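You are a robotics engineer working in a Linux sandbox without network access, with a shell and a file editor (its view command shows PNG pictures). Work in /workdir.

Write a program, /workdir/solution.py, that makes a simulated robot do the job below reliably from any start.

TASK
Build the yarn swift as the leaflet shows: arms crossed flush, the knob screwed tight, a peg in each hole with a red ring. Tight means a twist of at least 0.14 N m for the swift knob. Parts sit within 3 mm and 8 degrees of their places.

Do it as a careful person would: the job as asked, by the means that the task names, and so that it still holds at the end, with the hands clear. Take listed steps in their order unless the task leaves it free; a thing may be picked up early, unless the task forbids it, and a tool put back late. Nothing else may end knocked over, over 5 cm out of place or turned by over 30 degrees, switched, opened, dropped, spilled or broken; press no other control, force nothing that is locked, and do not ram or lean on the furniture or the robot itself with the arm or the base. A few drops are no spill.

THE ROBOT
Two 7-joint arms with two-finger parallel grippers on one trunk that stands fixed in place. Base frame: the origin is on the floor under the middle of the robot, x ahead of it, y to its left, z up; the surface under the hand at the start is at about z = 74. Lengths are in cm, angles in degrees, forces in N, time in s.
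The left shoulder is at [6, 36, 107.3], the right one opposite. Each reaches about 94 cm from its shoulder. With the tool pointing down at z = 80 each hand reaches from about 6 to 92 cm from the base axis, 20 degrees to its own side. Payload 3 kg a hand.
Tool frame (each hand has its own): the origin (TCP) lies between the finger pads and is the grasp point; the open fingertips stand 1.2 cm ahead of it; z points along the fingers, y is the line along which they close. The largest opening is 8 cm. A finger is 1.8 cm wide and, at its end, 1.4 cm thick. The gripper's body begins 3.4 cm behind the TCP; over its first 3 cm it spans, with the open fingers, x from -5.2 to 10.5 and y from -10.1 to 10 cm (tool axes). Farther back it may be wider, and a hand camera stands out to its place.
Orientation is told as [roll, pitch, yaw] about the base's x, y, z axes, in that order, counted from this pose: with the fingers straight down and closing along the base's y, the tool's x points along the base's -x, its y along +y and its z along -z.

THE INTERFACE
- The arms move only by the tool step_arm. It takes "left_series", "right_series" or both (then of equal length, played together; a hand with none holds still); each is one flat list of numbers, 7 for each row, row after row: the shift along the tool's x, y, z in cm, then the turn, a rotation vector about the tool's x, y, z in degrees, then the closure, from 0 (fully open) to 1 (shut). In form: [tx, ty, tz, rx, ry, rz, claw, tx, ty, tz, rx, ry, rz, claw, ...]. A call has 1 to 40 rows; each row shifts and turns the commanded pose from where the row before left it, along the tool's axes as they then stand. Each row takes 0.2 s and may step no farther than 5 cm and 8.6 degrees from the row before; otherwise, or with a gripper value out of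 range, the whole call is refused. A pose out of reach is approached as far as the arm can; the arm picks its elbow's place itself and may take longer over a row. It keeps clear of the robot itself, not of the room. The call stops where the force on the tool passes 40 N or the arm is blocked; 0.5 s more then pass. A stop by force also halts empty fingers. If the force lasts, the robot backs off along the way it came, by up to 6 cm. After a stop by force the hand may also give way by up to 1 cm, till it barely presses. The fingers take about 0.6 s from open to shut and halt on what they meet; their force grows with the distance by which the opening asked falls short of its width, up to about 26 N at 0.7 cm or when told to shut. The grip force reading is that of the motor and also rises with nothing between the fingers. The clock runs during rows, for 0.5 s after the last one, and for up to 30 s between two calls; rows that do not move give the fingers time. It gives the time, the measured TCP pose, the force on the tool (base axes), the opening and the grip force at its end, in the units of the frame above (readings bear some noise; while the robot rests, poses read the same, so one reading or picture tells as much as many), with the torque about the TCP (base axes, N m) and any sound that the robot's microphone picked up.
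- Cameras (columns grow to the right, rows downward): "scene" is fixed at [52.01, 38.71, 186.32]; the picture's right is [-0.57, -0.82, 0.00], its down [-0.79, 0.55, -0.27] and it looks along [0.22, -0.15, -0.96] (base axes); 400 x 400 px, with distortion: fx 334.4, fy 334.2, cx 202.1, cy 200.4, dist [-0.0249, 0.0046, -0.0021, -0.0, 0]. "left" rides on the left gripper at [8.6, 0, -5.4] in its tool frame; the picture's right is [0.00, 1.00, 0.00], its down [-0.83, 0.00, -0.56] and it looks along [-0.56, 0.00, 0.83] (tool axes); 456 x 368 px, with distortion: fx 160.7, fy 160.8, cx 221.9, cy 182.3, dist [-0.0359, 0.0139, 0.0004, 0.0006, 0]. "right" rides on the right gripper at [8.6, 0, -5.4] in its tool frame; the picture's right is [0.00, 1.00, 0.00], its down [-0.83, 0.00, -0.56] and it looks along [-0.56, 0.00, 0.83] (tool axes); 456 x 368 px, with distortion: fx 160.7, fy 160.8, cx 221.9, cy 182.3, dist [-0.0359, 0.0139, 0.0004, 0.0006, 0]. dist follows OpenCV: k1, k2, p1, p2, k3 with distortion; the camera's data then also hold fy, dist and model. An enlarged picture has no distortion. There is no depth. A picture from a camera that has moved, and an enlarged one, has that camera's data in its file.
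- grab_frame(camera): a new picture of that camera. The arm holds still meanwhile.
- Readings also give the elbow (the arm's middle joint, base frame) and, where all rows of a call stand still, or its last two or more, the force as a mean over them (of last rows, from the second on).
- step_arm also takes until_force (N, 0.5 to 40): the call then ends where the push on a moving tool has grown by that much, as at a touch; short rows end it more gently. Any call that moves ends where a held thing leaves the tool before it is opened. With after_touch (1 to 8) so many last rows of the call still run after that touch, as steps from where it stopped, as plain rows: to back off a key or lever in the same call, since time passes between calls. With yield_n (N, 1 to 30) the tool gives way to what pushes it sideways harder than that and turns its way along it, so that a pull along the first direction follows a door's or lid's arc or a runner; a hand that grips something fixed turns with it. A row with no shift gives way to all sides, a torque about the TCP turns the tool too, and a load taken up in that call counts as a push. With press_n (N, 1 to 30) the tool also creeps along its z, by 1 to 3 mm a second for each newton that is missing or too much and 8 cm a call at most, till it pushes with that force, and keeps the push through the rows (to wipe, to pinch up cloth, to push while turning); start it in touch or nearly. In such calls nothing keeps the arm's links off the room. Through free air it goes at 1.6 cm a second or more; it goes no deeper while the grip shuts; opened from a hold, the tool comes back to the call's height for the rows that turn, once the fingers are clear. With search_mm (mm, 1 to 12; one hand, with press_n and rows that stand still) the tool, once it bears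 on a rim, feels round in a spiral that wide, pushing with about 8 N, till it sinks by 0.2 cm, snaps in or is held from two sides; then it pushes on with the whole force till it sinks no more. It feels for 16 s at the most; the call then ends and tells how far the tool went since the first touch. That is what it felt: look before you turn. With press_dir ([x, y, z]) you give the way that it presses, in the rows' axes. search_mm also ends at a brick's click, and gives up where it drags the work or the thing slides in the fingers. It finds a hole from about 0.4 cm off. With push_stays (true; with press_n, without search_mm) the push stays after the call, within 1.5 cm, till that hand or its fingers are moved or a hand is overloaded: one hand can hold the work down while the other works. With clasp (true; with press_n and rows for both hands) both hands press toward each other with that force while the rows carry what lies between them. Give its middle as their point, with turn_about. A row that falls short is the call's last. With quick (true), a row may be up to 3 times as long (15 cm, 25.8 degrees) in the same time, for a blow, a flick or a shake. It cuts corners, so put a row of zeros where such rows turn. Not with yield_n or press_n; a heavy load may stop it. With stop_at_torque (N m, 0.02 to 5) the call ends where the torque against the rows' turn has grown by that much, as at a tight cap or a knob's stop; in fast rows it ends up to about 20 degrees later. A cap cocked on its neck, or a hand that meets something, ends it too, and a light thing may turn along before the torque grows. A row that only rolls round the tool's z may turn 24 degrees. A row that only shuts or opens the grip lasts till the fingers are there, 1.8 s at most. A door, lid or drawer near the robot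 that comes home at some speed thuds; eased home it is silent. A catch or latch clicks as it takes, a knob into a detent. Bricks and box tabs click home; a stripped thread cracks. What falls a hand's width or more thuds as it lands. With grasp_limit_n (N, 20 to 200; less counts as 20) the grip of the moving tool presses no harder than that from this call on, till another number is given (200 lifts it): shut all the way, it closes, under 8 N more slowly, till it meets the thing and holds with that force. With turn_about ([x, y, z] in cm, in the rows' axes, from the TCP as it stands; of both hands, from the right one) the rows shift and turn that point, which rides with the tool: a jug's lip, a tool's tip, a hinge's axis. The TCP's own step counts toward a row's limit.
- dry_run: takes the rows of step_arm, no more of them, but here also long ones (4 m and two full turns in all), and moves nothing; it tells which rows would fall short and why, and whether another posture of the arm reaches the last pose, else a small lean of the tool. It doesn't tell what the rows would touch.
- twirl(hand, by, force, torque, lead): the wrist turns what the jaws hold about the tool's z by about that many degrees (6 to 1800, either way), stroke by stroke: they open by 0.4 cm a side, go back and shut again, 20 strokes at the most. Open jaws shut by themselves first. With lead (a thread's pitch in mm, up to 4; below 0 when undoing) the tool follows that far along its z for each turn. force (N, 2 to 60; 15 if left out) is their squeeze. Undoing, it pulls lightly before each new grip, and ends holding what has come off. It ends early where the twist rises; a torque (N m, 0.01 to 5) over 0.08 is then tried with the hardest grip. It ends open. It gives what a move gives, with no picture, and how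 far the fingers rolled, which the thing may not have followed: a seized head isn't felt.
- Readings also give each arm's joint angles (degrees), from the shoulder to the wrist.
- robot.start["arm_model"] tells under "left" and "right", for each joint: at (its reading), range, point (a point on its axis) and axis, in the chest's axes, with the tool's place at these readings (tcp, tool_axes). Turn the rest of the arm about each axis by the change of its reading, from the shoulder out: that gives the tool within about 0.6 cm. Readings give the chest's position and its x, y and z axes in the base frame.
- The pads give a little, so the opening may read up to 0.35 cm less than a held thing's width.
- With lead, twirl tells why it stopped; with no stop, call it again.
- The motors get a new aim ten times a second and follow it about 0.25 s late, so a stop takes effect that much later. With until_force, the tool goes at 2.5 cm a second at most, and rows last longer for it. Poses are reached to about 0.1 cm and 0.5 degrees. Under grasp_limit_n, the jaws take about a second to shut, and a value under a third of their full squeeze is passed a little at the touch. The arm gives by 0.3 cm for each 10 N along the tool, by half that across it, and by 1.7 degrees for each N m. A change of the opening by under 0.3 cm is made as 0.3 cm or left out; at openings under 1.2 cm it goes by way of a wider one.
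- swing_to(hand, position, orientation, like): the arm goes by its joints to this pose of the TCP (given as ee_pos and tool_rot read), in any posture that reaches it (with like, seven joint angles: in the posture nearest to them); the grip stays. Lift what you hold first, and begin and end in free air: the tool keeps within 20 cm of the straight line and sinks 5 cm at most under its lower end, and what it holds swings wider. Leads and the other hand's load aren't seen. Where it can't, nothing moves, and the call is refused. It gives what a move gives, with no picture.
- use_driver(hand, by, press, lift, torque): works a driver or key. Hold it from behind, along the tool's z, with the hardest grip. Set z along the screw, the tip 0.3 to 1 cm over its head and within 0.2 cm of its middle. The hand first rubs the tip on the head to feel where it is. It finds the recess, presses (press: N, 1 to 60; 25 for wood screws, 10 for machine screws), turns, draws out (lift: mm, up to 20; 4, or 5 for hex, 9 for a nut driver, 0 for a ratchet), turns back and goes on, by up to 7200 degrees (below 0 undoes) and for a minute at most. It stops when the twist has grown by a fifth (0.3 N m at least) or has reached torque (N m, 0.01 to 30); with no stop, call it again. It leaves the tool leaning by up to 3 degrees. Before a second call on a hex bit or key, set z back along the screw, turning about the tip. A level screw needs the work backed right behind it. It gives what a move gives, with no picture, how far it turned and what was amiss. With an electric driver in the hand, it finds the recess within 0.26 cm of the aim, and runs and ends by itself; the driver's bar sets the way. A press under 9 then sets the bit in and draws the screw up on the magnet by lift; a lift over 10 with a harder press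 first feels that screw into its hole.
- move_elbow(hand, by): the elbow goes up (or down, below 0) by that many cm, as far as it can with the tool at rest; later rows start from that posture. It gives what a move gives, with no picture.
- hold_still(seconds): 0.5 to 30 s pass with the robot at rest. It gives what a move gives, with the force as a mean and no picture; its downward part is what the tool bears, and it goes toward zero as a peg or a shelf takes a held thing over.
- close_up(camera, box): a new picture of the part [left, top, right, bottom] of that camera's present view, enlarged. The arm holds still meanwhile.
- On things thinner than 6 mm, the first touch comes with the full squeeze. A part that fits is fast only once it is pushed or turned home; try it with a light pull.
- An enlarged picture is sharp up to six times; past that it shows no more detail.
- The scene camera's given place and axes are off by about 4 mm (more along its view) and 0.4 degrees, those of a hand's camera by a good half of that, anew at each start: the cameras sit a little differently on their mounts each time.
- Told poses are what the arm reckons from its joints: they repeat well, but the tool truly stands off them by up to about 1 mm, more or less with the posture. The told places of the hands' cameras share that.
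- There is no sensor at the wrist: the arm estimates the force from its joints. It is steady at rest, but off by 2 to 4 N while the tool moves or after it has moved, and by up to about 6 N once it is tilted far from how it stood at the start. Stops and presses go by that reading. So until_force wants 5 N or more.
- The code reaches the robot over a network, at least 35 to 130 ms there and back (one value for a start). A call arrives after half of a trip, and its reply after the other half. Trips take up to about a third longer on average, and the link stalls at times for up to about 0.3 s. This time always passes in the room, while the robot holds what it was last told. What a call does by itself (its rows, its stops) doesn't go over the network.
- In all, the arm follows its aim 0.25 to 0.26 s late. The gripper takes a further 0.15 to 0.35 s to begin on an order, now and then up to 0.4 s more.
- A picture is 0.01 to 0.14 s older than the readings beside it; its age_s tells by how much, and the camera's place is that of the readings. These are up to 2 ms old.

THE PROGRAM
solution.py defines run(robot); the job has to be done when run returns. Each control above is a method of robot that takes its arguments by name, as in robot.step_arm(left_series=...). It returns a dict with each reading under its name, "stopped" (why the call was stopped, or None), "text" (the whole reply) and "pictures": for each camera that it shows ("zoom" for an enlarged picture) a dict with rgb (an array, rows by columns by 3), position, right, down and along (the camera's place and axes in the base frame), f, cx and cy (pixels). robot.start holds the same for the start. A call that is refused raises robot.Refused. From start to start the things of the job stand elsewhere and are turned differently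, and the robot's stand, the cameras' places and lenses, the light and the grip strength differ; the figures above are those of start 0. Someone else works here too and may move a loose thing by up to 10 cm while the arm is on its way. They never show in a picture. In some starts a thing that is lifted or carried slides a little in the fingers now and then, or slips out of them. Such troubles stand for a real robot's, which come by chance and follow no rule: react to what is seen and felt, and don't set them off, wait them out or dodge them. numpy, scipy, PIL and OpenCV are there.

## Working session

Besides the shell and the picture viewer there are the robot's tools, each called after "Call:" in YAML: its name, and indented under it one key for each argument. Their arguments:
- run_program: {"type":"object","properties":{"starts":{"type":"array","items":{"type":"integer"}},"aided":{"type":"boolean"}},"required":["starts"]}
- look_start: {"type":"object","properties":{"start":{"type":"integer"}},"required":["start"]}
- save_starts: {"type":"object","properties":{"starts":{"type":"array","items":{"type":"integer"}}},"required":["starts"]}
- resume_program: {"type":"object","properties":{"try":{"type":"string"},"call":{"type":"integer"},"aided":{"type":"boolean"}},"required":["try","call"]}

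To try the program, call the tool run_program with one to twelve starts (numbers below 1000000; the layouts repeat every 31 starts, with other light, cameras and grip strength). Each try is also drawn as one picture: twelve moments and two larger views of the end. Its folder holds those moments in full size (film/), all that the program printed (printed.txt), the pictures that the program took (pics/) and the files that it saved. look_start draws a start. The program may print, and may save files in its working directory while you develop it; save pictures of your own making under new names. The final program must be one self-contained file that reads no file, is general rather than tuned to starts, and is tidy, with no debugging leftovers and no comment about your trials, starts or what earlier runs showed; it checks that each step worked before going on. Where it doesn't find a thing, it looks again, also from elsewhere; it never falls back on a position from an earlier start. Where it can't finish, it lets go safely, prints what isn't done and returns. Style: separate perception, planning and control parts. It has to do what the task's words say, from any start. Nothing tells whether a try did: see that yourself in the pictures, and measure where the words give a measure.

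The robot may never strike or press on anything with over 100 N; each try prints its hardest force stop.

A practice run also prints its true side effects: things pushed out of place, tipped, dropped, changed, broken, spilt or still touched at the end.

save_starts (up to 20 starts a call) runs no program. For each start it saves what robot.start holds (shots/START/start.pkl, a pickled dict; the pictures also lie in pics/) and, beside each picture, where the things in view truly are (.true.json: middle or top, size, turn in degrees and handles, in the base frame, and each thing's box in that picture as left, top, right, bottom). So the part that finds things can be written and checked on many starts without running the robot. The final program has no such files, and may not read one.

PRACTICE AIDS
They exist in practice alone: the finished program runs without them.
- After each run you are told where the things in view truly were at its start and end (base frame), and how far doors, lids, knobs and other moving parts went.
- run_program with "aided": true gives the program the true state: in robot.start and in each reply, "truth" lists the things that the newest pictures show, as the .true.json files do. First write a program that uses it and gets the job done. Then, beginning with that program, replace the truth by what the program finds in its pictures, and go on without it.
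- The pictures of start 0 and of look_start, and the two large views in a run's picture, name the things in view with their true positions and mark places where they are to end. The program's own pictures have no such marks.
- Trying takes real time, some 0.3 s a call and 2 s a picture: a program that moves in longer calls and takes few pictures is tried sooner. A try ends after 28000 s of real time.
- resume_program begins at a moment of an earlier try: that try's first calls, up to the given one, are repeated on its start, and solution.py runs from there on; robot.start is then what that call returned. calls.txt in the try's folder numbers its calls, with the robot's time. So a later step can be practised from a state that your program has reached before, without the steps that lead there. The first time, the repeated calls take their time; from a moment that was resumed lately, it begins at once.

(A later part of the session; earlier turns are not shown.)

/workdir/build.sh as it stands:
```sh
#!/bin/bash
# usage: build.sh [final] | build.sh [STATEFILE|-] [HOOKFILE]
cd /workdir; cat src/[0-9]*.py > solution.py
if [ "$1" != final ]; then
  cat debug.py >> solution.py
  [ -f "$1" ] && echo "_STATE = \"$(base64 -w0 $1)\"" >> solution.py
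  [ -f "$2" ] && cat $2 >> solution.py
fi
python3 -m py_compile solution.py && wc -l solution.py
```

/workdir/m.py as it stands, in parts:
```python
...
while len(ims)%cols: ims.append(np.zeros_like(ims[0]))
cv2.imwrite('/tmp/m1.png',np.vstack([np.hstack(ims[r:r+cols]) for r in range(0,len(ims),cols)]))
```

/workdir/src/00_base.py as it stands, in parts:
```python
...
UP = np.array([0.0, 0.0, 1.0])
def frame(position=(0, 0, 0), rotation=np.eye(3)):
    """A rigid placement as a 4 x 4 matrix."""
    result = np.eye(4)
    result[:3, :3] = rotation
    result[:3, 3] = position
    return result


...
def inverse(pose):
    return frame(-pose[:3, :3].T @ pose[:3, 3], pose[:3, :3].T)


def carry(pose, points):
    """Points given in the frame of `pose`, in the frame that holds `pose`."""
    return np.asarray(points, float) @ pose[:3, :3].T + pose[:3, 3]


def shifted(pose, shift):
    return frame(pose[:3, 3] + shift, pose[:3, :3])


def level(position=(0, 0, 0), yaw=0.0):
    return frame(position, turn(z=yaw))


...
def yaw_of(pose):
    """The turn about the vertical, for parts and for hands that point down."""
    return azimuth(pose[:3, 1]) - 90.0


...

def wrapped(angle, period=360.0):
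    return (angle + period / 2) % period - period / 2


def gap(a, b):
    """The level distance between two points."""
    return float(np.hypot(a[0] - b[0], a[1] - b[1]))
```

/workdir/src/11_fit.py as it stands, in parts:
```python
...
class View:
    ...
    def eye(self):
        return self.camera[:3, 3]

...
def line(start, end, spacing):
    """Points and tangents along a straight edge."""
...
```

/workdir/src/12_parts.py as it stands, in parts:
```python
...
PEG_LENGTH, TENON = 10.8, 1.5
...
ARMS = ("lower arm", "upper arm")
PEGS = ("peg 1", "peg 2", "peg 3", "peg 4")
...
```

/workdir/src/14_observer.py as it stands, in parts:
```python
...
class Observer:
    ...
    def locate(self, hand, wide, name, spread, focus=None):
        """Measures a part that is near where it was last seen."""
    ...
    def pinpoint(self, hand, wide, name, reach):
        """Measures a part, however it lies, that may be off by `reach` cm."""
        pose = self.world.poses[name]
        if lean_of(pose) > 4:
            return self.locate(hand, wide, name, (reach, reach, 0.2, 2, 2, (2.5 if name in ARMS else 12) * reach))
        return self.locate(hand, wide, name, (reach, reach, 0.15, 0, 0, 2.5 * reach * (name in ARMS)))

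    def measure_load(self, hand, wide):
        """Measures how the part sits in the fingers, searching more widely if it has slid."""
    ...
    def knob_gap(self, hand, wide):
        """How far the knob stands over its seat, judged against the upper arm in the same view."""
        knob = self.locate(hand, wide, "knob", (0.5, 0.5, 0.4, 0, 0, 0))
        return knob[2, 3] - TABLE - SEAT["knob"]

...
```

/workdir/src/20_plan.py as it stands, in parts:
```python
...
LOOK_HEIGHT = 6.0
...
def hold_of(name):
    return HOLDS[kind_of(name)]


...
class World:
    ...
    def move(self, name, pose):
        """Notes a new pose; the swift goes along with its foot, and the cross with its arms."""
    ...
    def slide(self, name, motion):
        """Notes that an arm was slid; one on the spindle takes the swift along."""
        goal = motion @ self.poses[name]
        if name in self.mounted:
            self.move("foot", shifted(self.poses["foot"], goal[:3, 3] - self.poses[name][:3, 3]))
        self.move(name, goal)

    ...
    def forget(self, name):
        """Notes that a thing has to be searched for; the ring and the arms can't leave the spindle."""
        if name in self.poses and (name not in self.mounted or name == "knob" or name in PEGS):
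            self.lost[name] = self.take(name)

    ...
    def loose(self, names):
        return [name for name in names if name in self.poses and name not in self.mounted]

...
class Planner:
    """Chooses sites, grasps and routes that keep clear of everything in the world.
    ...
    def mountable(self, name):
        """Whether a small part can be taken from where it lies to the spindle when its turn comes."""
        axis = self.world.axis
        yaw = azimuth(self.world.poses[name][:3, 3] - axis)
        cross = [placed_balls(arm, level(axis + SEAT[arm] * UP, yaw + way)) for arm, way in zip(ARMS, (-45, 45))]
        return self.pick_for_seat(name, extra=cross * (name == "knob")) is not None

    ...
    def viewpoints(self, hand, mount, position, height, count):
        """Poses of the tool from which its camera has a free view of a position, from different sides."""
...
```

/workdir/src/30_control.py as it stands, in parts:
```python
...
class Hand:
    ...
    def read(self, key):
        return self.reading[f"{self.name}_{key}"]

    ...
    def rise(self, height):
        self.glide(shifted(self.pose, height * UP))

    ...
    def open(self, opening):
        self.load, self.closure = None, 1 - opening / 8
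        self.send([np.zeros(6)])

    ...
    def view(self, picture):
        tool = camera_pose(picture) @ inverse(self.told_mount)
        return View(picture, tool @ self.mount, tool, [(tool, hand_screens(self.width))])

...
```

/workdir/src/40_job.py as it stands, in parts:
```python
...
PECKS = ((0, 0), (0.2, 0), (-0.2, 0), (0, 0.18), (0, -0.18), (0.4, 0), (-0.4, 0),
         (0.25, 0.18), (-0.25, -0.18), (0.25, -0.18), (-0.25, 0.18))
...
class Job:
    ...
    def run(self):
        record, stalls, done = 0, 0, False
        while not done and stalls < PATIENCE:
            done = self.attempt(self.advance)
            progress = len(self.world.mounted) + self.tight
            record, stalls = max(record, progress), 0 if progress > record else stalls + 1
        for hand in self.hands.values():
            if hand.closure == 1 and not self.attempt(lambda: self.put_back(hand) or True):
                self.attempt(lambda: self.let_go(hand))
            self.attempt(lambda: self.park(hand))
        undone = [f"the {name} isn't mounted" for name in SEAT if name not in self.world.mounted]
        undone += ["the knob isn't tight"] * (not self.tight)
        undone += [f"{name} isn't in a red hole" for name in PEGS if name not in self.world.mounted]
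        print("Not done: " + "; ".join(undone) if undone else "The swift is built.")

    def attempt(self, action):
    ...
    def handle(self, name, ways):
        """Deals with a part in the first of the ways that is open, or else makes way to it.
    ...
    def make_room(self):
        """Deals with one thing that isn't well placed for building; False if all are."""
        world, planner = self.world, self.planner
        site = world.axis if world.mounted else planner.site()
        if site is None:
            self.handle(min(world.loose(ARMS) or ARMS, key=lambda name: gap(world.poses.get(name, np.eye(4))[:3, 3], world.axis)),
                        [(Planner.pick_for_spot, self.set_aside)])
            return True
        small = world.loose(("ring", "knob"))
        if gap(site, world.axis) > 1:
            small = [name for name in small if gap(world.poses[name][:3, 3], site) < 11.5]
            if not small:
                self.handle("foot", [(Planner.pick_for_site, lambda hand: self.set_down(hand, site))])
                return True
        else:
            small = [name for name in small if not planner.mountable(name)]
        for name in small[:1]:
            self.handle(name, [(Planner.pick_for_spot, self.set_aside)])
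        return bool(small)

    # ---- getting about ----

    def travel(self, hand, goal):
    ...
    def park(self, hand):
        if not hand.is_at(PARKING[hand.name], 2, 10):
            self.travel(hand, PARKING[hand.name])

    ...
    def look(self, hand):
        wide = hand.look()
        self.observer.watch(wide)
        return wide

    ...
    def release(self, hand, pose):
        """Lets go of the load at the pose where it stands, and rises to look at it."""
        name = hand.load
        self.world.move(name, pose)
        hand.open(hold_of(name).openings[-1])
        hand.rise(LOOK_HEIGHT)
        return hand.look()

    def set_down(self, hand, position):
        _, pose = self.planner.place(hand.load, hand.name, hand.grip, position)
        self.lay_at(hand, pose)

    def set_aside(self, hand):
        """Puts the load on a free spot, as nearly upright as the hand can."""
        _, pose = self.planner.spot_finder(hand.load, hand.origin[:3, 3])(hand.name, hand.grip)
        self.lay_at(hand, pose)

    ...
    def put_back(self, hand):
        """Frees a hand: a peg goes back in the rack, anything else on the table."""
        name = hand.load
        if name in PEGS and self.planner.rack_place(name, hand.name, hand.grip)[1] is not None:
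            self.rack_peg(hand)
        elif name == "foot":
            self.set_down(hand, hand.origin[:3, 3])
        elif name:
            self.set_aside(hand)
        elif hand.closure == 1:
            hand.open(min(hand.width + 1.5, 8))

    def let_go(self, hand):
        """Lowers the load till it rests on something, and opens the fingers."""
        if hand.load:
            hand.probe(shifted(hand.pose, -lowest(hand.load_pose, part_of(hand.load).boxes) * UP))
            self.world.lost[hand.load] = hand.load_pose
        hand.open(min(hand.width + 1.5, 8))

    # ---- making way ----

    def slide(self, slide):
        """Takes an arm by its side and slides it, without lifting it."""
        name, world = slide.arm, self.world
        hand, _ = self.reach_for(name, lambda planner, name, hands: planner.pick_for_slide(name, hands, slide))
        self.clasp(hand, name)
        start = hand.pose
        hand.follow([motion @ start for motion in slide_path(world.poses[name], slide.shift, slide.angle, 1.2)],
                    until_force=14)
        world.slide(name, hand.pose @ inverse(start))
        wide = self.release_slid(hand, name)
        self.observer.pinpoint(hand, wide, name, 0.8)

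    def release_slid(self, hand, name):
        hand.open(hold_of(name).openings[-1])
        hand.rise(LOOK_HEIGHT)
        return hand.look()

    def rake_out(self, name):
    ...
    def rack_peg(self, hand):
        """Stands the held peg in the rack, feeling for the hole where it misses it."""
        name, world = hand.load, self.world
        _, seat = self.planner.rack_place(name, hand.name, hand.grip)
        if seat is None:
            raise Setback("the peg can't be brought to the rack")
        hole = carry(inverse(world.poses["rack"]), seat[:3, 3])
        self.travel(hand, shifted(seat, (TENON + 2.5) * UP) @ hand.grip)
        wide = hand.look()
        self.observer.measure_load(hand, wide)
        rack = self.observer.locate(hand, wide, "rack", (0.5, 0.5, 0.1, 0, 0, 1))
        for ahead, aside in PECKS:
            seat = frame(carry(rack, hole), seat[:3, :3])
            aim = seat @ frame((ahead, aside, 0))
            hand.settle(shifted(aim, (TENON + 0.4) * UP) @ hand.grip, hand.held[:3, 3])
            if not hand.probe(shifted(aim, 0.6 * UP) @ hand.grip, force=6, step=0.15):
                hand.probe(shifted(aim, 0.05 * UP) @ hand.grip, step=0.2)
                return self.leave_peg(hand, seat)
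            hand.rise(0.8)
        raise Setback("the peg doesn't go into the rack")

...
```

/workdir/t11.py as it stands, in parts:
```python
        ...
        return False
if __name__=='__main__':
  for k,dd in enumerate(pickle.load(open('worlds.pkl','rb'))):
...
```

```bash
cd /workdir && python3 - <<'EOF'
def sub(p,a,b):
    s=open(p).read(); assert s.count(a)==1,(p,a,s.count(a)); open(p,'w').write(s.replace(a,b))
P='src/20_plan.py'; J='src/40_job.py'; O='src/14_observer.py'
sub(P,'''        """Notes that a thing has to be searched for; the ring and the arms can't leave the spindle."""
        if name in self.poses and (name not in self.mounted or name == "knob" or name in PEGS):
''','''        """Notes that a thing has to be searched for; the rack is fixed, and so is what the spindle runs through."""
        fixed = name == "rack" or name in self.mounted and name in ("ring", *ARMS)
        if name in self.poses and not fixed:
''')
sub(J,'''        world.slide(name, hand.pose @ inverse(start))
        wide = self.release_slid(hand, name)
        self.observer.pinpoint(hand, wide, name, 0.8)

    def release_slid(self, hand, name):
        hand.open(hold_of(name).openings[-1])
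        hand.rise(LOOK_HEIGHT)
        return hand.look()
''','''        world.slide(name, flattened(hand.pose) @ inverse(flattened(start)))
        self.observer.pinpoint(hand, self.withdraw(hand, name), name, 0.8)
''')
sub(J,'''        name = hand.load
        self.world.move(name, pose)
        hand.open(hold_of(name).openings[-1])
''','''        self.world.move(hand.load, pose)
        return self.withdraw(hand, hand.load)

    @staticmethod
    def withdraw(hand, name):
        hand.open(hold_of(name).openings[-1])
''')
sub('src/00_base.py','''def wrapped(''','''def flattened(pose):
    """The pose without its height and its lean."""
    return level((*pose[:2, 3], 0.0), yaw_of(pose))


def wrapped(''')
sub(J,'''        hole = carry(inverse(world.poses["rack"]), seat[:3, 3])
        self.travel(hand, shifted(seat, (TENON + 2.5) * UP) @ hand.grip)
        wide = hand.look()
        self.observer.measure_load(hand, wide)
        rack = self.observer.locate(hand, wide, "rack", (0.5, 0.5, 0.1, 0, 0, 1))
        for ahead, aside in PECKS:
            seat = frame(carry(rack, hole), seat[:3, :3])
''','''        hole = carry(inverse(world.poses["rack"]), seat[:3, 3])
        for pose in self.planner.viewpoints(hand.name, hand.mount, world.poses["rack"][:3, 3], 22, 1):
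            self.travel(hand, pose)
            self.observer.locate(hand, hand.look(), "rack", (0.7, 0.7, 0.1, 0, 0, 1))
        seat = frame(carry(world.poses["rack"], hole), seat[:3, :3])
        self.travel(hand, shifted(seat, (TENON + 2.5) * UP) @ hand.grip)
        self.observer.measure_load(hand, hand.look())
        for ahead, aside in PECKS:
''')
sub(O,'''"""How far the knob stands over its seat, judged against the upper arm in the same view."""''','''"""How far the knob stands over its seat."""''')
sub(J,'''            if hand.closure == 1 and not self.attempt(lambda: self.put_back(hand) or True):
                self.attempt(lambda: self.let_go(hand))
            self.attempt(lambda: self.park(hand))
''','''            for action in (self.put_back, self.let_go, self.park):
                self.attempt(functools.partial(action, hand))
''')
sub(J,'''        elif name:
            self.set_aside(hand)
        elif hand.closure == 1:
            hand.open(min(hand.width + 1.5, 8))
''','''        elif name:
            self.set_aside(hand)
        else:
            self.let_go(hand)
''')
sub(J,'''        """Lowers the load till it rests on something, and opens the fingers."""''','''        """Lowers any load till it rests on something, and opens the fingers."""''')
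sub(J,'''            self.world.lost[hand.load] = hand.load_pose
        hand.open(min(hand.width + 1.5, 8))
''','''            self.world.lost[hand.load] = hand.load_pose
        if hand.closure == 1:
            hand.open(min(hand.width + 1.5, 8))
''')
sub(J,'''        if site is None:
            self.handle(min(world.loose(ARMS) or ARMS, key=lambda name: gap(world.poses.get(name, np.eye(4))[:3, 3], world.axis)),
                        [(Planner.pick_for_spot, self.set_aside)])
            return True
        small = world.loose(("ring", "knob"))
        if gap(site, world.axis) > 1:
            small = [name for name in small if gap(world.poses[name][:3, 3], site) < 11.5]
            if not small:
                self.handle("foot", [(Planner.pick_for_site, lambda hand: self.set_down(hand, site))])
                return True
        else:
            small = [name for name in small if not planner.mountable(name)]
        for name in small[:1]:
            self.handle(name, [(Planner.pick_for_spot, self.set_aside)])
        return bool(small)
''','''        small = world.loose(("ring", "knob"))
        if site is None:
            awkward = sorted(world.loose(ARMS), key=lambda name: gap(world.poses[name][:3, 3], world.axis))
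        elif gap(site, world.axis) > 1:
            awkward = [name for name in small if gap(world.poses[name][:3, 3], site) < 11.5] + ["foot"]
        else:
            awkward = [name for name in small if not planner.mountable(name)]
        if awkward[:1] == ["foot"]:
            self.handle("foot", [(Planner.pick_for_site, lambda hand: self.set_down(hand, site))])
        elif awkward:
            self.handle(awkward[0], [(Planner.pick_for_spot, self.set_aside)])
        return bool(awkward)
''')
EOF
./build.sh
```

```text
2471 solution.py
```

Call:
run_program:
  starts: [2,1,11,4]
  aided: true

```text
start 2: the program ran to its end; ended at 1584 s after 1213 calls; force stops 0; side effects: swift peg3 on the floor; picture: runs/029_start2/film.png
truly, at the start (base frame, cm): swift foot middle [70.0, 9.6, 78.2], turned -157.0 degrees; bearing ring middle [64.1, -31.2, 74.5], turned -59.0 degrees; lower swift arm middle [79.6, 29.4, 75.0], turned -5.0 degrees; upper swift arm middle [81.6, 38.1, 75.0], turned -8.0 degrees; skein peg middle [76.0, -21.0, 79.9], turned -90.0 degrees; skein peg middle [76.0, -26.0, 79.9], turned -90.0 degrees; skein peg middle [76.0, -31.0, 79.9], turned -90.0 degrees; skein peg middle [76.0, -36.0, 79.9], turned -90.0 degrees; swift knob middle [63.9, -18.7, 75.3], turned 171.0 degrees; leaflet middle [98.1, 1.1, 87.3], turned -102.0 degrees
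truly, at the end (base frame, cm): swift foot middle [58.7, 1.2, 78.2], turned 63.0 degrees; lower swift arm middle [58.8, 1.2, 80.0], turned 100.0 degrees; upper swift arm middle [58.7, 1.2, 80.0], turned -170.0 degrees; skein peg middle [46.9, -0.9, 84.9], turned 175.0 degrees; skein peg middle [76.0, -36.1, 79.9], turned 26.0 degrees; skein peg middle [86.3, -4.5, 74.8], turned -12.0 degrees; skein peg middle [42.2, 5.6, 0.8], turned 117.0 degrees; swift knob middle [58.7, 1.2, 82.5], turned -167.0 degrees
745 setback: a peg has left its hole
901 setback: the lower arm isn't where it was last seen
1043 setback: no hand can get at the peg 2
1065 setback: no hand can get at the peg 2
1087 setback: no hand can get at the peg 2
1109 setback: no hand can get at the peg 2
1131 setback: no hand can get at the peg 2
1151 setback: the upper arm isn't where it was last seen
1171 setback: the upper arm isn't where it was last seen
1193 setback: no hand can get at the peg 2
1212 setback: the upper arm isn't where it was last seen
1213 Not done: peg 2 isn't in a red hole; peg 3 isn't in a red hole; peg 4 isn't in a red hole

start 1: the program ran to its end; ended at 709 s after 678 calls; force stops 0; side effects: none; picture: runs/029_start1/film.png
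truly, at the start (base frame, cm): swift foot middle [73.7, 0.2, 78.2], turned -157.0 degrees; bearing ring middle [84.0, -16.6, 74.5], turned -115.0 degrees; lower swift arm middle [83.1, 28.7, 75.0], turned -23.0 degrees; upper swift arm middle [79.5, 45.5, 75.0], turned 15.0 degrees; skein peg middle [76.0, -21.0, 79.9], turned -90.0 degrees; skein peg middle [76.0, -26.0, 79.9], turned -90.0 degrees; skein peg middle [76.0, -31.0, 79.9], turned -90.0 degrees; skein peg middle [76.0, -36.0, 79.9], turned -90.0 degrees; swift knob middle [64.1, -22.3, 75.3], turned 120.0 degrees
truly, at the end (base frame, cm): swift foot middle [74.0, -0.2, 78.2], turned 132.0 degrees; lower swift arm middle [73.9, -0.2, 80.0], turned 113.0 degrees; upper swift arm middle [74.0, -0.2, 80.0], turned -157.0 degrees; skein peg middle [85.0, 4.5, 84.9], turned 158.0 degrees; skein peg middle [62.9, -4.9, 84.9], turned 158.0 degrees; skein peg middle [78.6, -11.3, 84.9], turned -72.0 degrees; skein peg middle [69.3, 10.8, 84.9], turned 158.0 degrees; swift knob middle [74.0, -0.2, 82.5], turned -156.0 degrees
678 The swift is built.

start 11: the program ran to its end; ended at 919 s after 844 calls; force stops 0; side effects: none; picture: runs/029_start11/film.png
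truly, at the start (base frame, cm): swift foot middle [66.7, 18.1, 78.2], turned -156.0 degrees; bearing ring middle [67.5, -6.5, 74.5], turned 33.0 degrees; lower swift arm middle [86.3, 22.2, 75.0], turned 100.0 degrees; upper swift arm middle [83.9, 60.8, 75.0], turned -158.0 degrees; skein peg middle [76.0, -11.0, 79.9], turned -90.0 degrees; skein peg middle [76.0, -16.0, 79.9], turned -90.0 degrees; skein peg middle [76.0, -21.0, 79.9], turned -90.0 degrees; skein peg middle [76.0, -26.0, 79.9], turned -90.0 degrees; swift knob middle [70.1, -30.1, 75.3], turned -6.0 degrees
truly, at the end (base frame, cm): swift foot middle [61.8, 5.1, 78.2], turned 121.0 degrees; lower swift arm middle [61.8, 5.0, 80.0], turned -68.0 degrees; upper swift arm middle [61.9, 5.0, 80.0], turned 21.0 degrees; skein peg middle [57.3, 16.2, 84.9], turned 94.0 degrees; skein peg middle [50.6, 0.6, 84.9], turned 156.0 degrees; skein peg middle [73.0, 9.3, 84.9], turned -23.0 degrees; skein peg middle [66.4, -6.1, 84.9], turned -80.0 degrees; swift knob middle [61.8, 5.1, 82.5], turned 105.0 degrees
123 setback: no hand can take the lower arm
731 setback: the lower arm isn't where it was last seen
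844 The swift is built.

start 4: the program ran to its end; ended at 2386 s after 1766 calls; force stops 0; side effects: swift peg0 on the floor; swift peg2 on the floor; picture: runs/029_start4/film.png
truly, at the start (base frame, cm): swift foot middle [74.1, 10.9, 78.2], turned -155.0 degrees; bearing ring middle [83.7, -5.4, 74.5], turned -36.0 degrees; lower swift arm middle [75.3, 34.3, 75.0], turned 176.0 degrees; upper swift arm middle [83.9, 48.5, 75.0], turned 165.0 degrees; skein peg middle [76.0, -6.0, 79.9], turned -90.0 degrees; skein peg middle [76.0, -11.0, 79.9], turned -90.0 degrees; skein peg middle [76.0, -16.0, 79.9], turned -90.0 degrees; skein peg middle [76.0, -21.0, 79.9], turned -90.0 degrees; swift knob middle [64.5, -24.8, 75.3], turned -157.0 degrees
truly, at the end (base frame, cm): swift foot middle [61.9, 10.4, 78.2], turned 112.0 degrees; lower swift arm middle [61.9, 10.4, 80.0], turned 129.0 degrees; upper swift arm middle [61.9, 10.4, 80.0], turned -142.0 degrees; skein peg middle [25.6, 26.6, 0.8], turned -95.0 degrees; skein peg middle [61.9, 19.2, 76.1], turned 0.0 degrees; skein peg middle [64.8, -3.6, 74.8], turned 108.0 degrees; swift knob middle [61.9, 10.4, 82.5], turned -54.0 degrees
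789 setback: the lower arm isn't where it was last seen
940 setback: a peg has left its hole
1415 not found: peg 3
1429 setback: the fingers met something on the way to the peg 2
1554 setback: no hand can get at the peg 4
1573 setback: no hand can get at the peg 4
1592 setback: no hand can get at the peg 4
1611 setback: no hand can get at the peg 4
1631 setback: no hand can get at the peg 4
1651 setback: no hand can get at the peg 4
1670 setback: the upper arm isn't where it was last seen
1689 setback: the upper arm isn't where it was last seen
1708 setback: the upper arm isn't where it was last seen
1727 setback: the upper arm isn't where it was last seen
1746 setback: the upper arm isn't where it was last seen
1765 setback: the upper arm isn't where it was last seen
1766 Not done: peg 1 isn't in a red hole; peg 2 isn't in a red hole; peg 3 isn't in a red hole; peg 4 isn't in a red hole
```

```bash
cd /workdir && cat > jt.py <<'EOF'
import sys,re,numpy as np
import matplotlib; matplotlib.use('Agg'); import matplotlib.pyplot as plt
def load(d):
    R={'left':[],'right':[]}
    for l in open(d+'/joints.txt'):
        p=l.split(); R[p[1]].append([float(x) for x in re.findall(r'-?\d+\.?\d*',l)])
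    return {h:np.array(r) for h,r in R.items()}
if __name__=='__main__':
    ds=sys.argv[1:]; f,ax=plt.subplots(len(ds),2,figsize=(18,3*len(ds)),squeeze=False)
    for i,d in enumerate(ds):
        for j,(h,r) in enumerate(load(d).items()):
            for k in (0,1,2,4,6): ax[i,j].plot(r[:,0],r[:,7+k],'.-',ms=2,label='j%d'%(k+1))
            ax[i,j].set_title(d+' '+h); ax[i,j].grid()
    ax[0,0].legend(); plt.tight_layout(); plt.savefig('/tmp/m1.png',dpi=80)
EOF
python3 jt.py runs/029_start{2,1,11,4} 2>&1 | tail -3; grep -n "SOUND\|STOP" runs/029_start{2,4,11}/log.txt | cut -c1-120 | grep -v "STOP" 
```

```text
    import matplotlib; matplotlib.use('Agg'); import matplotlib.pyplot as plt
    ^^^^^^^^^^^^^^^^^
ModuleNotFoundError: No module named 'matplotlib'
runs/029_start2/log.txt:249:[ 866  966.0]    SOUND heard: thud, thud
runs/029_start4/log.txt:254:[ 886 1091.6]    SOUND heard: thud, thud
```

```bash
cd /workdir && cat > jt.py <<'EOF'
import sys,re,numpy as np,cv2
def load(d):
    R={'left':[],'right':[]}
    for l in open(d+'/joints.txt'):
        p=l.split(); R[p[1]].append([float(x) for x in re.findall(r'-?\d+\.?\d*',l)])
    return {h:np.array(r) for h,r in R.items()}
if __name__=='__main__':
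    rows=[]
    for d in sys.argv[1:]:
        ims=[]
        R=load(d); N=max(r[:,0].max() for r in R.values())
        for h,r in R.items():
            im=np.full((220,800,3),255,np.uint8)
            for a in (-164,-90,0,90,164): cv2.line(im,(0,int(110-a*.6)),(800,int(110-a*.6)),(200,200,200),1)
            for c in range(0,int(N),100): cv2.line(im,(int(c/N*795),0),(int(c/N*795),220),(230,230,230),1)
            for k,c in ((0,(0,0,255)),(1,(0,160,0)),(2,(255,0,0)),(4,(200,0,200))):
                pts=np.c_[r[:,0]/N*795,110-r[:,7+k]*.6].astype(np.int32); cv2.polylines(im,[pts],False,c,1)
            cv2.putText(im,d[5:]+' '+h+' j1 red j2 green j3 blue j5 mag',(3,12),0,.45,(0,0,0),1); ims.append(im)
        rows.append(np.hstack(ims))
    cv2.imwrite('/tmp/m1.png',np.vstack(rows))
EOF
python3 jt.py runs/029_start{2,1,11,4}
```

```text
(no output)
```

View /tmp/m1.png

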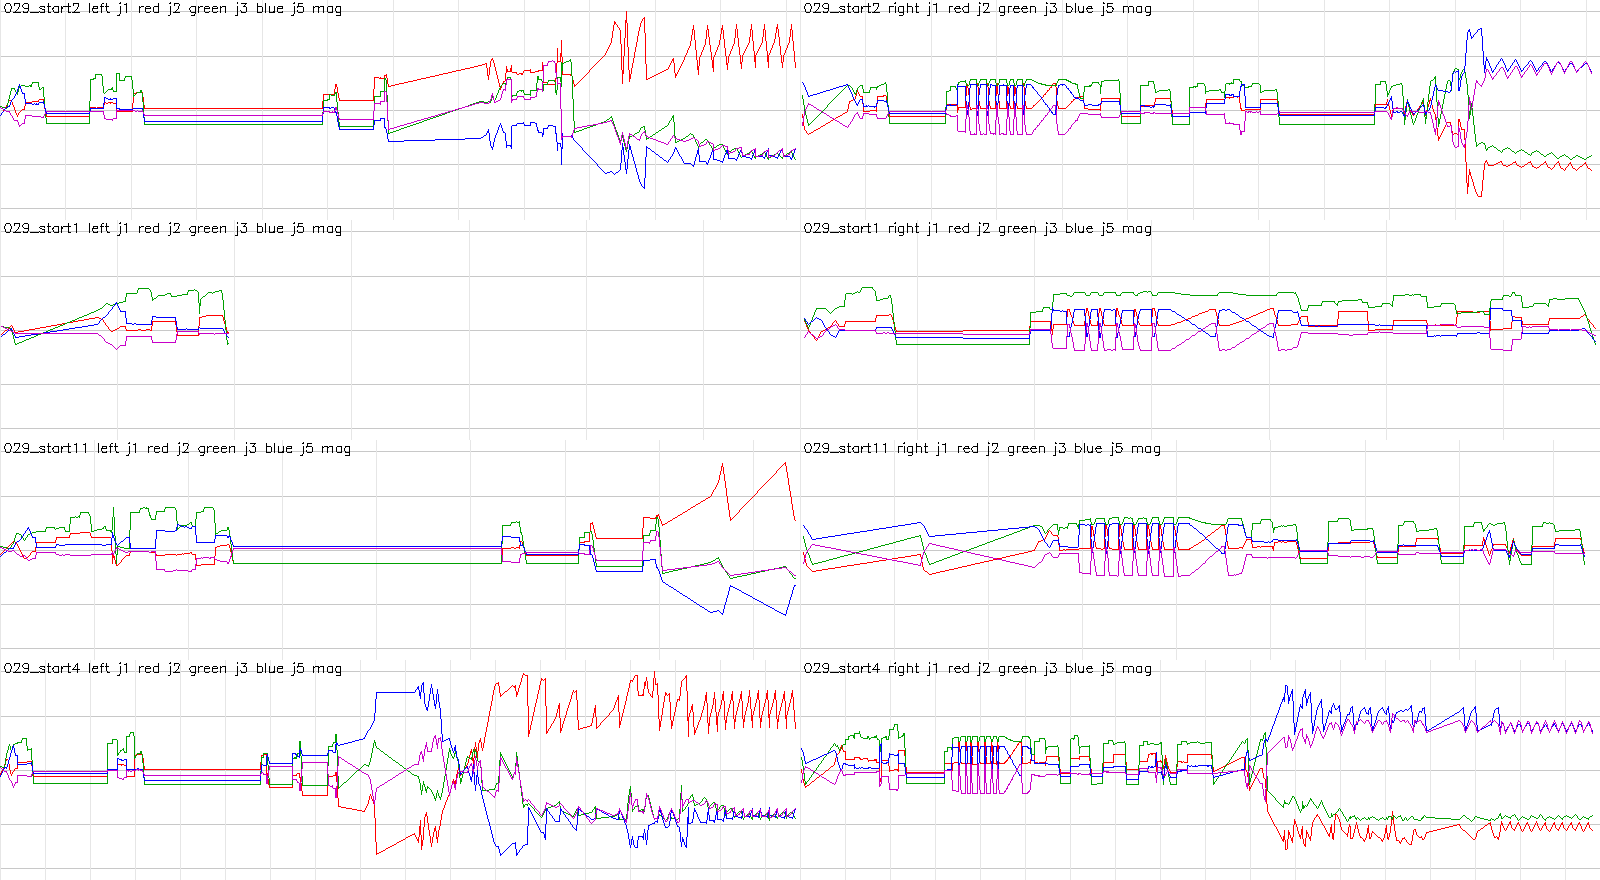

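```bash
cd /workdir && F='reach_for [a-z]\|advance\|close width\|read_rings\|put_back\|slow'; awk '$2>=596 && $2<=905' runs/029_start2/log.txt | grep -v "$F" | cut -c1-170 | head -90
```

```text
[ 599  662.1]    f060 r peg 1 sup 0.94 n489 [ 76.   -36.03  74.47] y0.0 l0.0 d [ 0.16  0.17 -0.03] [0. 0. 0.]
[ 611  672.6]    f061 r peg 1 sup 0.93 n386 [ 75.99 -36.04  74.45] y0.0 l0.0 d [-0.   -0.   -0.01] [0. 0. 0.]
[ 617  678.9] plant right:peg 1
[ 624  686.1]    f062 r held peg 1 sup 0.93 n338 [65.44 -5.82 84.03] y19.0 l0.2 d [ 0.02 -0.02  0.02] [-0.14 -0.05  0.  ]
[ 625  686.1]    f063 r lower arm sup 0.95 n889 [61.42  5.36 78.99] y-250.8 l0.2 d [-0.12  0.06 -0.08] [-0.16  0.35  0.16]
[ 634  692.0]    f064 r held peg 1 sup 0.93 n338 [65.41 -5.94 81.59] y19.0 l0.2 d [-0.    0.02 -0.02] [ 0.11 -0.1   0.  ]
[ 635  692.0]    f065 r lower arm sup 0.96 n747 [61.42  5.35 78.98] y-250.8 l0.2 d [-0.01  0.   -0.01] [-0.01 -0.01 -0.02]
[ 640  699.8]    f066 r lower arm sup 0.98 n662 [61.44  5.34 78.98] y-251.0 l0.3 d [-0.01 -0.02  0.  ] [-0.01  0.06 -0.2 ]
[ 640  699.8]    -> depth_in_hole 0.63
[ 646  705.7]    f067 r peg 1 sup 0.98 n374 [65.37 -6.03 79.48] y19.1 l0.3 d [-0.01 -0.05 -0.04] [-0.07 -0.26 -0.  ]
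[ 646  705.7] handle peg 2
[ 646  705.7] slide Slide(arm='lower arm', shift=array([0., 0., 0.]), angle=np.int64(90))
[ 653  714.2]    f068 r lower arm sup 0.95 n261 [61.46  5.32 79.01] y-251.0 l0.2 d [-0.04 -0.04  0.03] [ 0.    0.   -0.21]
[ 665  725.5]    f069 r lower arm sup 0.98 n169 [61.46  5.32 78.99] y-251.0 l0.2 d [ 0.    0.01 -0.03] [ 0.    0.   -0.01]
[ 677  740.1]    f070 r lower arm sup 0.94 n279 [61.42  5.24 79.03] y-161.1 l0.2 d [0.02 0.06 0.04] [-0.   -0.    0.01]
[ 677  740.1] handle peg 2
[ 683  748.4]    f071 r peg 2 sup 0.95 n483 [ 76.   -31.02  74.44] y0.0 l0.0 d [ 0.2   0.18 -0.06] [0. 0. 0.]
[ 694  758.0]    f072 r peg 2 sup 0.96 n374 [ 76.   -31.03  74.46] y0.0 l0.0 d [-0.   -0.01  0.02] [0. 0. 0.]
[ 701  765.1] plant right:peg 2
[ 707  770.3]    f073 r held peg 2 sup 0.90 n338 [64.89 -6.81 83.88] y19.3 l0.7 d [-0.   -0.02  0.01] [-0.04 -0.35  0.  ]
[ 708  770.3]    f074 r upper arm sup 0.95 n860 [61.38  5.25 78.92] y-72.1 l0.3 d [-0.57  0.6  -0.01] [ 0.57 -0.31 -1.25]
[ 717  776.3]    f075 r held peg 2 sup 0.93 n338 [65.04 -6.25 81.49] y19.3 l0.4 d [-0.    0.01  0.  ] [-0.04  0.2  -0.  ]
[ 718  776.3]    f076 r upper arm sup 0.95 n732 [61.39  5.27 78.92] y-72.1 l0.3 d [-0.02  0.01  0.01] [0.11 0.07 0.02]
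[ 725  785.6]    f077 r upper arm sup 0.94 n663 [61.39  5.25 78.95] y-72.1 l0.3 d [ 0.02 -0.01  0.02] [-0.02  0.   -0.02]
[ 725  785.6]    -> depth_in_hole 0.60
[ 731  791.7]    f078 r peg 2 sup 0.97 n414 [65.13 -6.18 79.5 ] y19.1 l0.6 d [ 0.04 -0.05  0.05] [-0.14 -0.56  0.  ]
[ 731  791.7] inspect
[ 736  799.5]    f079 l foot sup 0.93 n101 [61.41  5.39 74.  ] y0.0 l0.0 d [0.24 0.51 0.  ] [0. 0. 0.]
[ 737  799.5]    f080 l upper arm sup 0.87 n996 [61.41  5.33 78.99] y-71.8 l0.3 d [ 0.36 -0.35  0.07] [0.   0.01 0.97]
[ 738  799.5]    f081 l peg 1 sup 0.97 n226 [72.54  9.31 79.48] y-0.0 l0.3 d [-0.28  0.22 -0.02] [ 0.05  0.31 -0.  ]
[ 739  799.5]    f082 l peg 2 sup 0.43 n370 [50.22  1.64 79.46] y0.0 l1.5 d [ 0.22 -0.05 -0.04] [-0.33  1.44 -0.  ]
[ 740  799.5]    f083 l peg 2 sup 0.92 n414 [57.66 16.73 79.57] y0.0 l0.1 d [-0.01 -0.01  0.11] [ 0.02 -0.11 -0.  ]
[ 741  799.5]    f084 l peg 3 sup 0.84 n232 [65.03 -5.97 79.71] y-0.0 l0.3 d [-0.11  0.1   0.19] [ 0.15  0.29 -0.  ]
[ 745  803.4]    f085 l peg 4 sup 0.24 n420 [49.82  1.72 79.66] y0.0 l0.7 d [-0.17  0.03  0.16] [ 0.62 -0.41  0.  ]
[ 745  803.4] ## setback: a peg has left its hole
[ 745  803.4] look_around
[ 754  819.2] survey s086
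[ 754  819.2] inspect
[ 758  823.8]    f087 l foot sup 0.92 n100 [61.35  5.41 74.  ] y0.0 l0.0 d [-0.05  0.02  0.  ] [0. 0. 0.]
[ 759  823.8]    f088 l upper arm sup 0.87 n1012 [61.36  5.34 78.98] y-71.9 l0.3 d [ 0.01  0.   -0.01] [-0.   -0.01 -1.06]
[ 760  823.8]    f089 l peg 1 sup 0.96 n276 [72.43  9.32 79.5 ] y-0.0 l0.9 d [-0.34  0.22 -0.  ] [ 0.07  0.91 -0.  ]
[ 761  823.8]    f090 l peg 2 sup 0.37 n386 [50.17  1.59 79.51] y0.0 l2.3 d [ 0.23 -0.12  0.01] [-1.76  1.41  0.01]
[ 762  823.8]    f091 l peg 2 sup 0.86 n410 [57.62 16.75 79.56] y0.0 l0.1 d [-0.01  0.    0.11] [ 0.05 -0.1  -0.  ]
[ 763  823.8]    f092 l peg 3 sup 0.86 n248 [64.99 -5.97 79.69] y-0.0 l0.2 d [-0.1   0.09  0.18] [ 0.06  0.2  -0.  ]
[ 763  823.8] examine peg 4
[ 777  842.8]    i093 identify peg 4 True hint [71.5 16.5 74. ] y-220.0 l0.0 -> [75.57 12.45 74.82] y-223.2 l89.6 mid [71.69 16.1  74.86] sup 0.99 skein peg[57.7, 16.7, 8
[ 777  842.8]    -> take_stock missing [] rack [ 75.8 -28.7  74. ] foot [61.4  5.4 74. ] ring [61.4  5.4 78. ] lower arm [61.4  5.4 79. ] upper arm [61.4  5.3 79. ] knob 
[ 777  842.8] handle peg 4
[ 777  842.8] slide Slide(arm='lower arm', shift=array([-2.5 , -4.33,  0.  ]), angle=0)
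[ 785  860.3]    f094 l lower arm sup 0.91 n389 [61.4   5.37 79.01] y-161.2 l0.0 d [-0.03  0.05  0.01] [0.   0.   0.88]
[ 792  867.4]    f095 l lower arm sup 0.94 n673 [61.4   5.38 79.03] y-161.1 l0.0 d [-0.   -0.01  0.03] [0.   0.   0.11]
[ 803  878.9]    f096 l lower arm sup 0.90 n415 [58.9   1.12 79.  ] y-161.1 l0.0 d [ 0.02 -0.04 -0.03] [ 0.    0.   -0.16]
[ 803  878.9] handle peg 4
[ 803  878.9] slide Slide(arm='lower arm', shift=array([0., 0., 0.]), angle=np.int64(90))
[ 807  885.2]    f097 l lower arm sup 0.90 n405 [58.9   1.12 79.01] y-161.1 l0.0 d [-0. -0.  0.] [0.   0.   0.02]
[ 813  891.9]    f098 l lower arm sup 0.94 n708 [58.89  1.13 79.02] y-161.0 l0.0 d [ 0.   -0.01  0.01] [0.   0.   0.05]
[ 825  908.6]    f099 l lower arm sup 0.91 n381 [58.8   1.21 79.03] y-71.4 l0.0 d [-0.08 -0.06  0.01] [ 0.    0.   -0.09]
[ 825  908.6] handle peg 4
[ 834  922.0]    f100 l peg 4 sup 0.96 n514 [75.54 12.49 74.81] y-223.3 l89.3 d [ 0.01 -0.    0.05] [ 0.03 -0.29 -0.  ]
[ 841  928.6]    f101 l peg 4 sup 0.95 n501 [75.56 12.44 74.85] y-223.2 l89.9 d [-0.04  0.01 -0.05] [-0.03  0.61 -0.  ]
[ 847  935.1] rack_peg left:peg 4
[ 854  945.3]    f102 l rack sup 1.00 n498 [ 76.02 -28.44  74.06] y-269.9 l0.0 d [ 0.26 -0.23  0.06] [ 0.    0.   -0.24]
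[ 863  962.8]    f103 l held peg 4 sup 0.87 n280 [ 75.94 -20.84  78.34] y-189.5 l0.4 d [ 0.04 -0.08 -0.17] [-0.31 -0.52  0.04]
[ 866  966.0]    SOUND heard: thud, thud
[ 875  975.7]    f104 l peg 4 sup 0.71 n264 [ 75.8  -20.83  74.31] y-189.4 l1.3 d [ 0.22 -0.08 -0.26] [-0.28 -1.3  -0.  ]
[ 875  975.7] handle peg 4
[ 882  988.5]    f105 r peg 4 sup 0.71 n487 [ 75.79 -20.97  74.43] y-189.4 l1.3 d [-0.01  0.14  0.13] [-0.  0. -0.]
[ 890  995.9]    f106 r peg 4 sup 0.68 n377 [ 75.75 -20.99  74.36] y-189.4 l1.3 d [ 0.04  0.02 -0.07] [-0. -0.  0.]
[ 894 1000.7] plant right:peg 4
[ 900 1005.1]    f107 r held peg 4 sup 0.90 n334 [ 62.94 -10.13  84.1 ] y18.2 l1.6 d [ 0.32 -0.06  0.08] [-0.21 -1.53 -0.  ]
[ 901 1005.1]    f108 r lower arm sup 0.38 n965 [59.22  1.15 79.07] y-75.9 l0.5 d [0.19 0.37 0.04] [-0.33 -0.33 -4.51]
[ 901 1005.1] ## setback: the lower arm isn't where it was last seen
[ 901 1005.1] rack_peg right:peg 4
[ 905 1011.6]    f109 r rack sup 0.86 n490 [ 75.98 -28.58  74.01] y-269.9 l0.0 d [-0.14  0.04 -0.05] [0.   0.   0.01]
```

```bash
cd /workdir && F='reach_for [a-z]\|advance\|close width\|read_rings\|put_back\|slow'; awk '($2>=60 && $2<=175) || ($2>=740 && $2<=942)' runs/029_start4/log.txt | grep -v "$F" | cut -c1-170 | head -90
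```

```text
[  63   78.2]    f004 l held foot sup 0.90 n347 [61.99 10.04 77.06] y-25.3 l0.3 d [ 0.   -0.    0.02] [ 0.19 -0.24 -0.  ]
[  74   89.5]    f005 l foot sup 0.87 n525 [62.01 10.05 74.  ] y-24.9 l0.0 d [-0.01  0.05 -0.  ] [0. 0. 0.]
[  74   89.5] handle ring
[  74   89.5] rake_out ring
[  75  115.2] calibrate right:None
[  99  142.1]    mount [ 0.07 -0.08  0.05] [0.01 0.   0.04] point [61.97 10.02 74.  ] miss 0.03 6
[ 105  149.8]    f006 r peg 4 sup 0.91 n485 [76.03 -6.03 74.49] y0.0 l0.0 d [ 0.01  0.12 -0.01] [0. 0. 0.]
[ 112  157.9]    f007 r peg 4 sup 0.97 n380 [76.08 -5.96 74.43] y0.0 l0.0 d [ 0.04  0.07 -0.06] [0. 0. 0.]
[ 119  165.7] push right:peg 4 ring
[ 126  181.0]    f008 r held peg 4 sup 0.90 n332 [84.49 -2.51 78.45] y21.5 l14.0 d [ 0.02 -0.02  0.  ] [0.07 0.8  0.  ]
[ 127  181.0]    f009 r ring sup 0.89 n366 [83.73 -5.42 74.09] y0.0 l0.0 d [0.04 0.04 0.09] [0. 0. 0.]
[ 139  196.6]    f010 r ring sup 0.82 n66 [83.27 -9.38 74.09] y0.0 l0.0 d [0.64 0.14 0.  ] [0. 0. 0.]
[ 139  196.6] push right:peg 4 ring
[ 144  208.3]    f011 r held peg 4 sup 0.91 n332 [82.61 -6.57 78.38] y19.4 l15.1 d [-0.03  0.01 -0.01] [ 0.05 -0.01  0.  ]
[ 145  208.3]    f012 r ring sup 0.89 n226 [83.27 -9.36 74.08] y0.0 l0.0 d [-0.    0.02 -0.02] [0. 0. 0.]
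[ 157  223.6]    f013 r ring sup 0.91 n366 [ 84.66 -13.1   74.09] y0.0 l0.0 d [0.3  0.37 0.01] [0. 0. 0.]
[ 157  223.6] push right:peg 4 ring
[ 162  232.8]    f014 r held peg 4 sup 0.88 n334 [ 84.7  -10.29  78.43] y16.4 l15.2 d [-0.01  0.02  0.04] [ 0.08 -0.1   0.  ]
[ 163  232.8]    f015 r ring sup 0.89 n366 [ 84.67 -13.11  74.07] y0.0 l0.0 d [ 0.01 -0.01 -0.02] [0. 0. 0.]
[ 175  248.5]    f016 r ring sup 0.89 n368 [ 85.59 -16.92  74.06] y0.0 l0.0 d [ 0.92  0.44 -0.01] [0. 0. 0.]
[ 175  248.5] rack_peg right:peg 4
[ 743  924.1]    f085 l lower arm sup 0.95 n724 [61.86 10.21 79.03] y40.8 l0.2 d [-0.03 -0.01 -0.  ] [-0.    0.    0.03]
[ 751  938.0]    f086 l lower arm sup 0.88 n371 [61.84 10.32 79.04] y-49.8 l0.5 d [-0.08  0.06  0.01] [ 0.   -0.   -0.43]
[ 751  938.0] handle peg 1
[ 758  947.2]    f087 r peg 1 sup 0.94 n477 [ 76.06 -21.02  74.49] y0.0 l0.0 d [ 0.03  0.14 -0.01] [0. 0. 0.]
[ 767  955.7]    f088 r peg 1 sup 0.96 n372 [ 76.16 -21.    74.43] y0.0 l0.0 d [ 0.1   0.02 -0.06] [0. 0. 0.]
[ 772  962.1] plant right:peg 1
[ 778  967.1]    f089 r held peg 1 sup 0.87 n340 [69.48  1.1  84.14] y40.2 l0.6 d [-0.06 -0.    0.06] [0.17 0.4  0.  ]
[ 779  967.1]    f090 r lower arm sup 0.70 n899 [61.81 10.34 78.89] y-49.5 l1.3 d [-0.04 -0.02 -0.15] [-0.35 -0.3   0.23]
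[ 788  973.7]    f091 r held peg 1 sup 0.90 n330 [69.66  1.24 81.42] y40.2 l0.3 d [ 0.01 -0.01 -0.11] [-0.07  0.05  0.  ]
[ 789  973.7]    f092 r lower arm sup 0.65 n750 [61.72 10.49 78.87] y-49.7 l3.9 d [-0.17  0.03 -0.02] [ 0.13 -0.36 -0.18]
[ 789  973.7] ## setback: the lower arm isn't where it was last seen
[ 789  973.7] rack_peg right:peg 1
[ 794  982.9]    f093 r rack sup 0.85 n490 [ 76.   -13.51  74.05] y-269.9 l0.0 d [ 0.01 -0.01  0.02] [0.   0.   0.02]
[ 799  991.2]    f094 r held peg 1 sup 0.93 n332 [ 76.12 -20.98  78.45] y12.5 l0.3 d [-0.03  0.02 -0.03] [ 0.02 -0.03  0.  ]
[ 807 1001.2]    f095 r peg 1 sup 0.96 n366 [ 75.82 -21.11  74.44] y12.1 l1.5 d [-0.21 -0.06 -0.11] [-0.27  1.46  0.  ]
[ 807 1001.2] look_around
[ 821 1020.2] survey s096
[ 821 1020.2] inspect
[ 826 1025.7]    f097 l foot sup 0.90 n106 [61.97 10.28 74.  ] y0.0 l0.0 d [0.18 0.11 0.  ] [0. 0. 0.]
[ 827 1025.7]    f098 l upper arm sup 0.92 n1028 [61.94 10.31 79.01] y41.5 l0.2 d [-0.01  0.12  0.07] [-0.   -0.01  2.96]
[ 828 1025.7]    f099 l peg 2 sup 0.61 n300 [54.16 19.43 79.41] y0.0 l0.1 d [ 0.21  0.23 -0.09] [-0.   -0.07  0.  ]
[ 829 1025.7]    f100 l peg 2 sup 0.30 n392 [69.95  1.34 79.51] y0.0 l1.2 d [-0.04 -0.02  0.01] [-0.96  0.72  0.  ]
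[ 830 1025.7]    f101 l peg 2 sup 0.90 n414 [52.92  2.37 79.59] y-0.0 l0.5 d [-0.04  0.01  0.06] [-0.39 -0.37 -0.  ]
[ 831 1025.7]    f102 l peg 3 sup 0.93 n398 [70.66 18.26 79.48] y0.0 l1.6 d [-0.26 -0.   -0.02] [-0.21  1.6   0.  ]
[ 835 1033.9]    f103 l peg 4 sup 0.87 n378 [54.07 19.51 79.42] y-0.0 l0.0 d [ 0.12  0.31 -0.08] [-0.01 -0.03 -0.  ]
[ 835 1033.9]    -> take_stock missing [] rack [ 76.  -13.5  74.1] foot [62.  10.3 74. ] ring [61.9 10.2 78. ] lower arm [62.  10.3 79. ] upper arm [61.9 10.3 79. ] knob 
[ 835 1033.9] handle peg 1
[ 842 1045.5]    f104 r peg 1 sup 0.89 n454 [ 75.83 -21.12  74.43] y12.1 l1.5 d [ 0.01 -0.01 -0.02] [-0.  0.  0.]
[ 852 1054.9]    f105 r peg 1 sup 0.86 n362 [ 75.91 -21.08  74.43] y12.1 l1.5 d [0.09 0.02 0.  ] [ 0.  0. -0.]
[ 859 1062.8] plant right:peg 1
[ 865 1067.9]    f106 r held peg 1 sup 0.85 n336 [69.99  1.4  84.13] y42.0 l1.8 d [ 0.13 -0.02  0.11] [-0.02 -1.53 -0.  ]
[ 866 1067.9]    f107 r lower arm sup 0.86 n906 [61.81 10.26 79.  ] y-49.5 l0.3 d [-0.09 -0.14  0.  ] [-0.18 -0.17 -1.45]
[ 875 1074.5]    f108 r held peg 1 sup 0.88 n338 [69.56  1.16 81.59] y41.9 l0.4 d [ 0.02  0.03 -0.09] [-0.   -0.28  0.  ]
[ 876 1074.5]    f109 r lower arm sup 0.86 n752 [61.81 10.28 79.01] y-49.5 l0.2 d [-0.01  0.02  0.01] [0.05 0.03 0.  ]
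[ 885 1086.1]    f110 r lower arm sup 0.88 n702 [61.8  10.28 79.03] y-49.6 l2.4 d [-0.01 -0.01  0.02] [-0.32  2.5  -0.15]
[ 885 1086.1]    -> depth_in_hole 0.04
[ 886 1091.6]    SOUND heard: thud, thud
[ 890 1092.8]    f111 r held peg 1 sup 0.84 n338 [69.48  1.12 82.01] y41.8 l0.3 d [-0.1   0.04  0.03] [0.09 0.61 0.  ]
[ 891 1092.8]    f112 r lower arm sup 0.86 n791 [61.89 10.33 79.02] y-51.0 l0.2 d [0.01 0.09 0.02] [-0.03 -0.03 -1.5 ]
[ 900 1099.0]    f113 r held peg 1 sup 0.84 n338 [69.51  1.04 81.57] y41.9 l0.4 d [-0.03  0.02 -0.07] [ 0.06 -0.    0.  ]
[ 902 1099.0]    f114 r held peg 1 sup 0.90 n366 [69.54  1.05 81.54] y41.9 l0.7 d [ 0.    0.02 -0.11] [ 0.   -0.39  0.  ]
[ 903 1099.0]    f115 r lower arm sup 0.87 n763 [61.89 10.34 78.99] y-51.0 l0.2 d [-0.01  0.   -0.03] [ 0.02  0.   -0.03]
[ 912 1111.3]    f116 r lower arm sup 0.89 n692 [61.85 10.37 79.01] y-51.3 l0.2 d [-0.06 -0.01  0.02] [ 0.04  0.05 -0.26]
[ 912 1111.3]    -> depth_in_hole 0.57
[ 918 1117.8]    f117 r peg 1 sup 0.91 n412 [69.44  0.91 79.59] y42.0 l0.5 d [-0.07 -0.08  0.06] [ 0.04 -0.46  0.  ]
[ 918 1117.8] inspect
[ 923 1126.0]    f118 l foot sup 0.90 n107 [62.02 10.36 74.  ] y0.0 l0.0 d [0.05 0.07 0.  ] [0. 0. 0.]
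[ 924 1126.0]    f119 l upper arm sup 0.93 n1003 [62.   10.31 79.04] y38.6 l0.2 d [-0.04 -0.07  0.03] [-0.   -0.    0.99]
[ 925 1126.0]    f120 l peg 1 sup 0.30 n342 [54.78 19.6  79.41] y-0.0 l1.4 d [ 0.31 -0.09 -0.09] [-1.   -0.91  0.  ]
[ 926 1126.0]    f121 l peg 1 sup 0.96 n346 [69.43  0.97 79.48] y-0.0 l0.7 d [-0.14 -0.06 -0.02] [ 0.64  0.34 -0.  ]
[ 927 1126.0]    f122 l peg 2 sup 0.18 n406 [52.91  2.72 79.58] y0.0 l2.8 d [ 0.3  -0.12  0.02] [ 0.23 -2.78  0.02]
[ 928 1126.0]    f123 l peg 2 sup 0.31 n414 [71.53 18.03 79.6 ] y-0.0 l1.1 d [0.14 0.23 0.07] [-0.88 -0.67 -0.  ]
[ 932 1134.2]    f124 l peg 2 sup 0.37 n374 [54.47 19.71 79.38] y0.0 l1.0 d [ 0.    0.03 -0.12] [0.5  0.88 0.01]
[ 936 1141.6]    f125 l peg 2 sup 0.24 n376 [52.77  2.48 79.46] y-0.0 l1.1 d [ 0.16 -0.35 -0.09] [-0.72 -0.79 -0.  ]
[ 940 1147.7]    f126 l peg 2 sup 0.32 n412 [71.46 17.73 79.78] y0.0 l2.8 d [ 0.08 -0.06  0.26] [ 2.51 -1.19  0.01]
[ 940 1147.7] ## setback: a peg has left its hole
[ 940 1147.7] look_around
```

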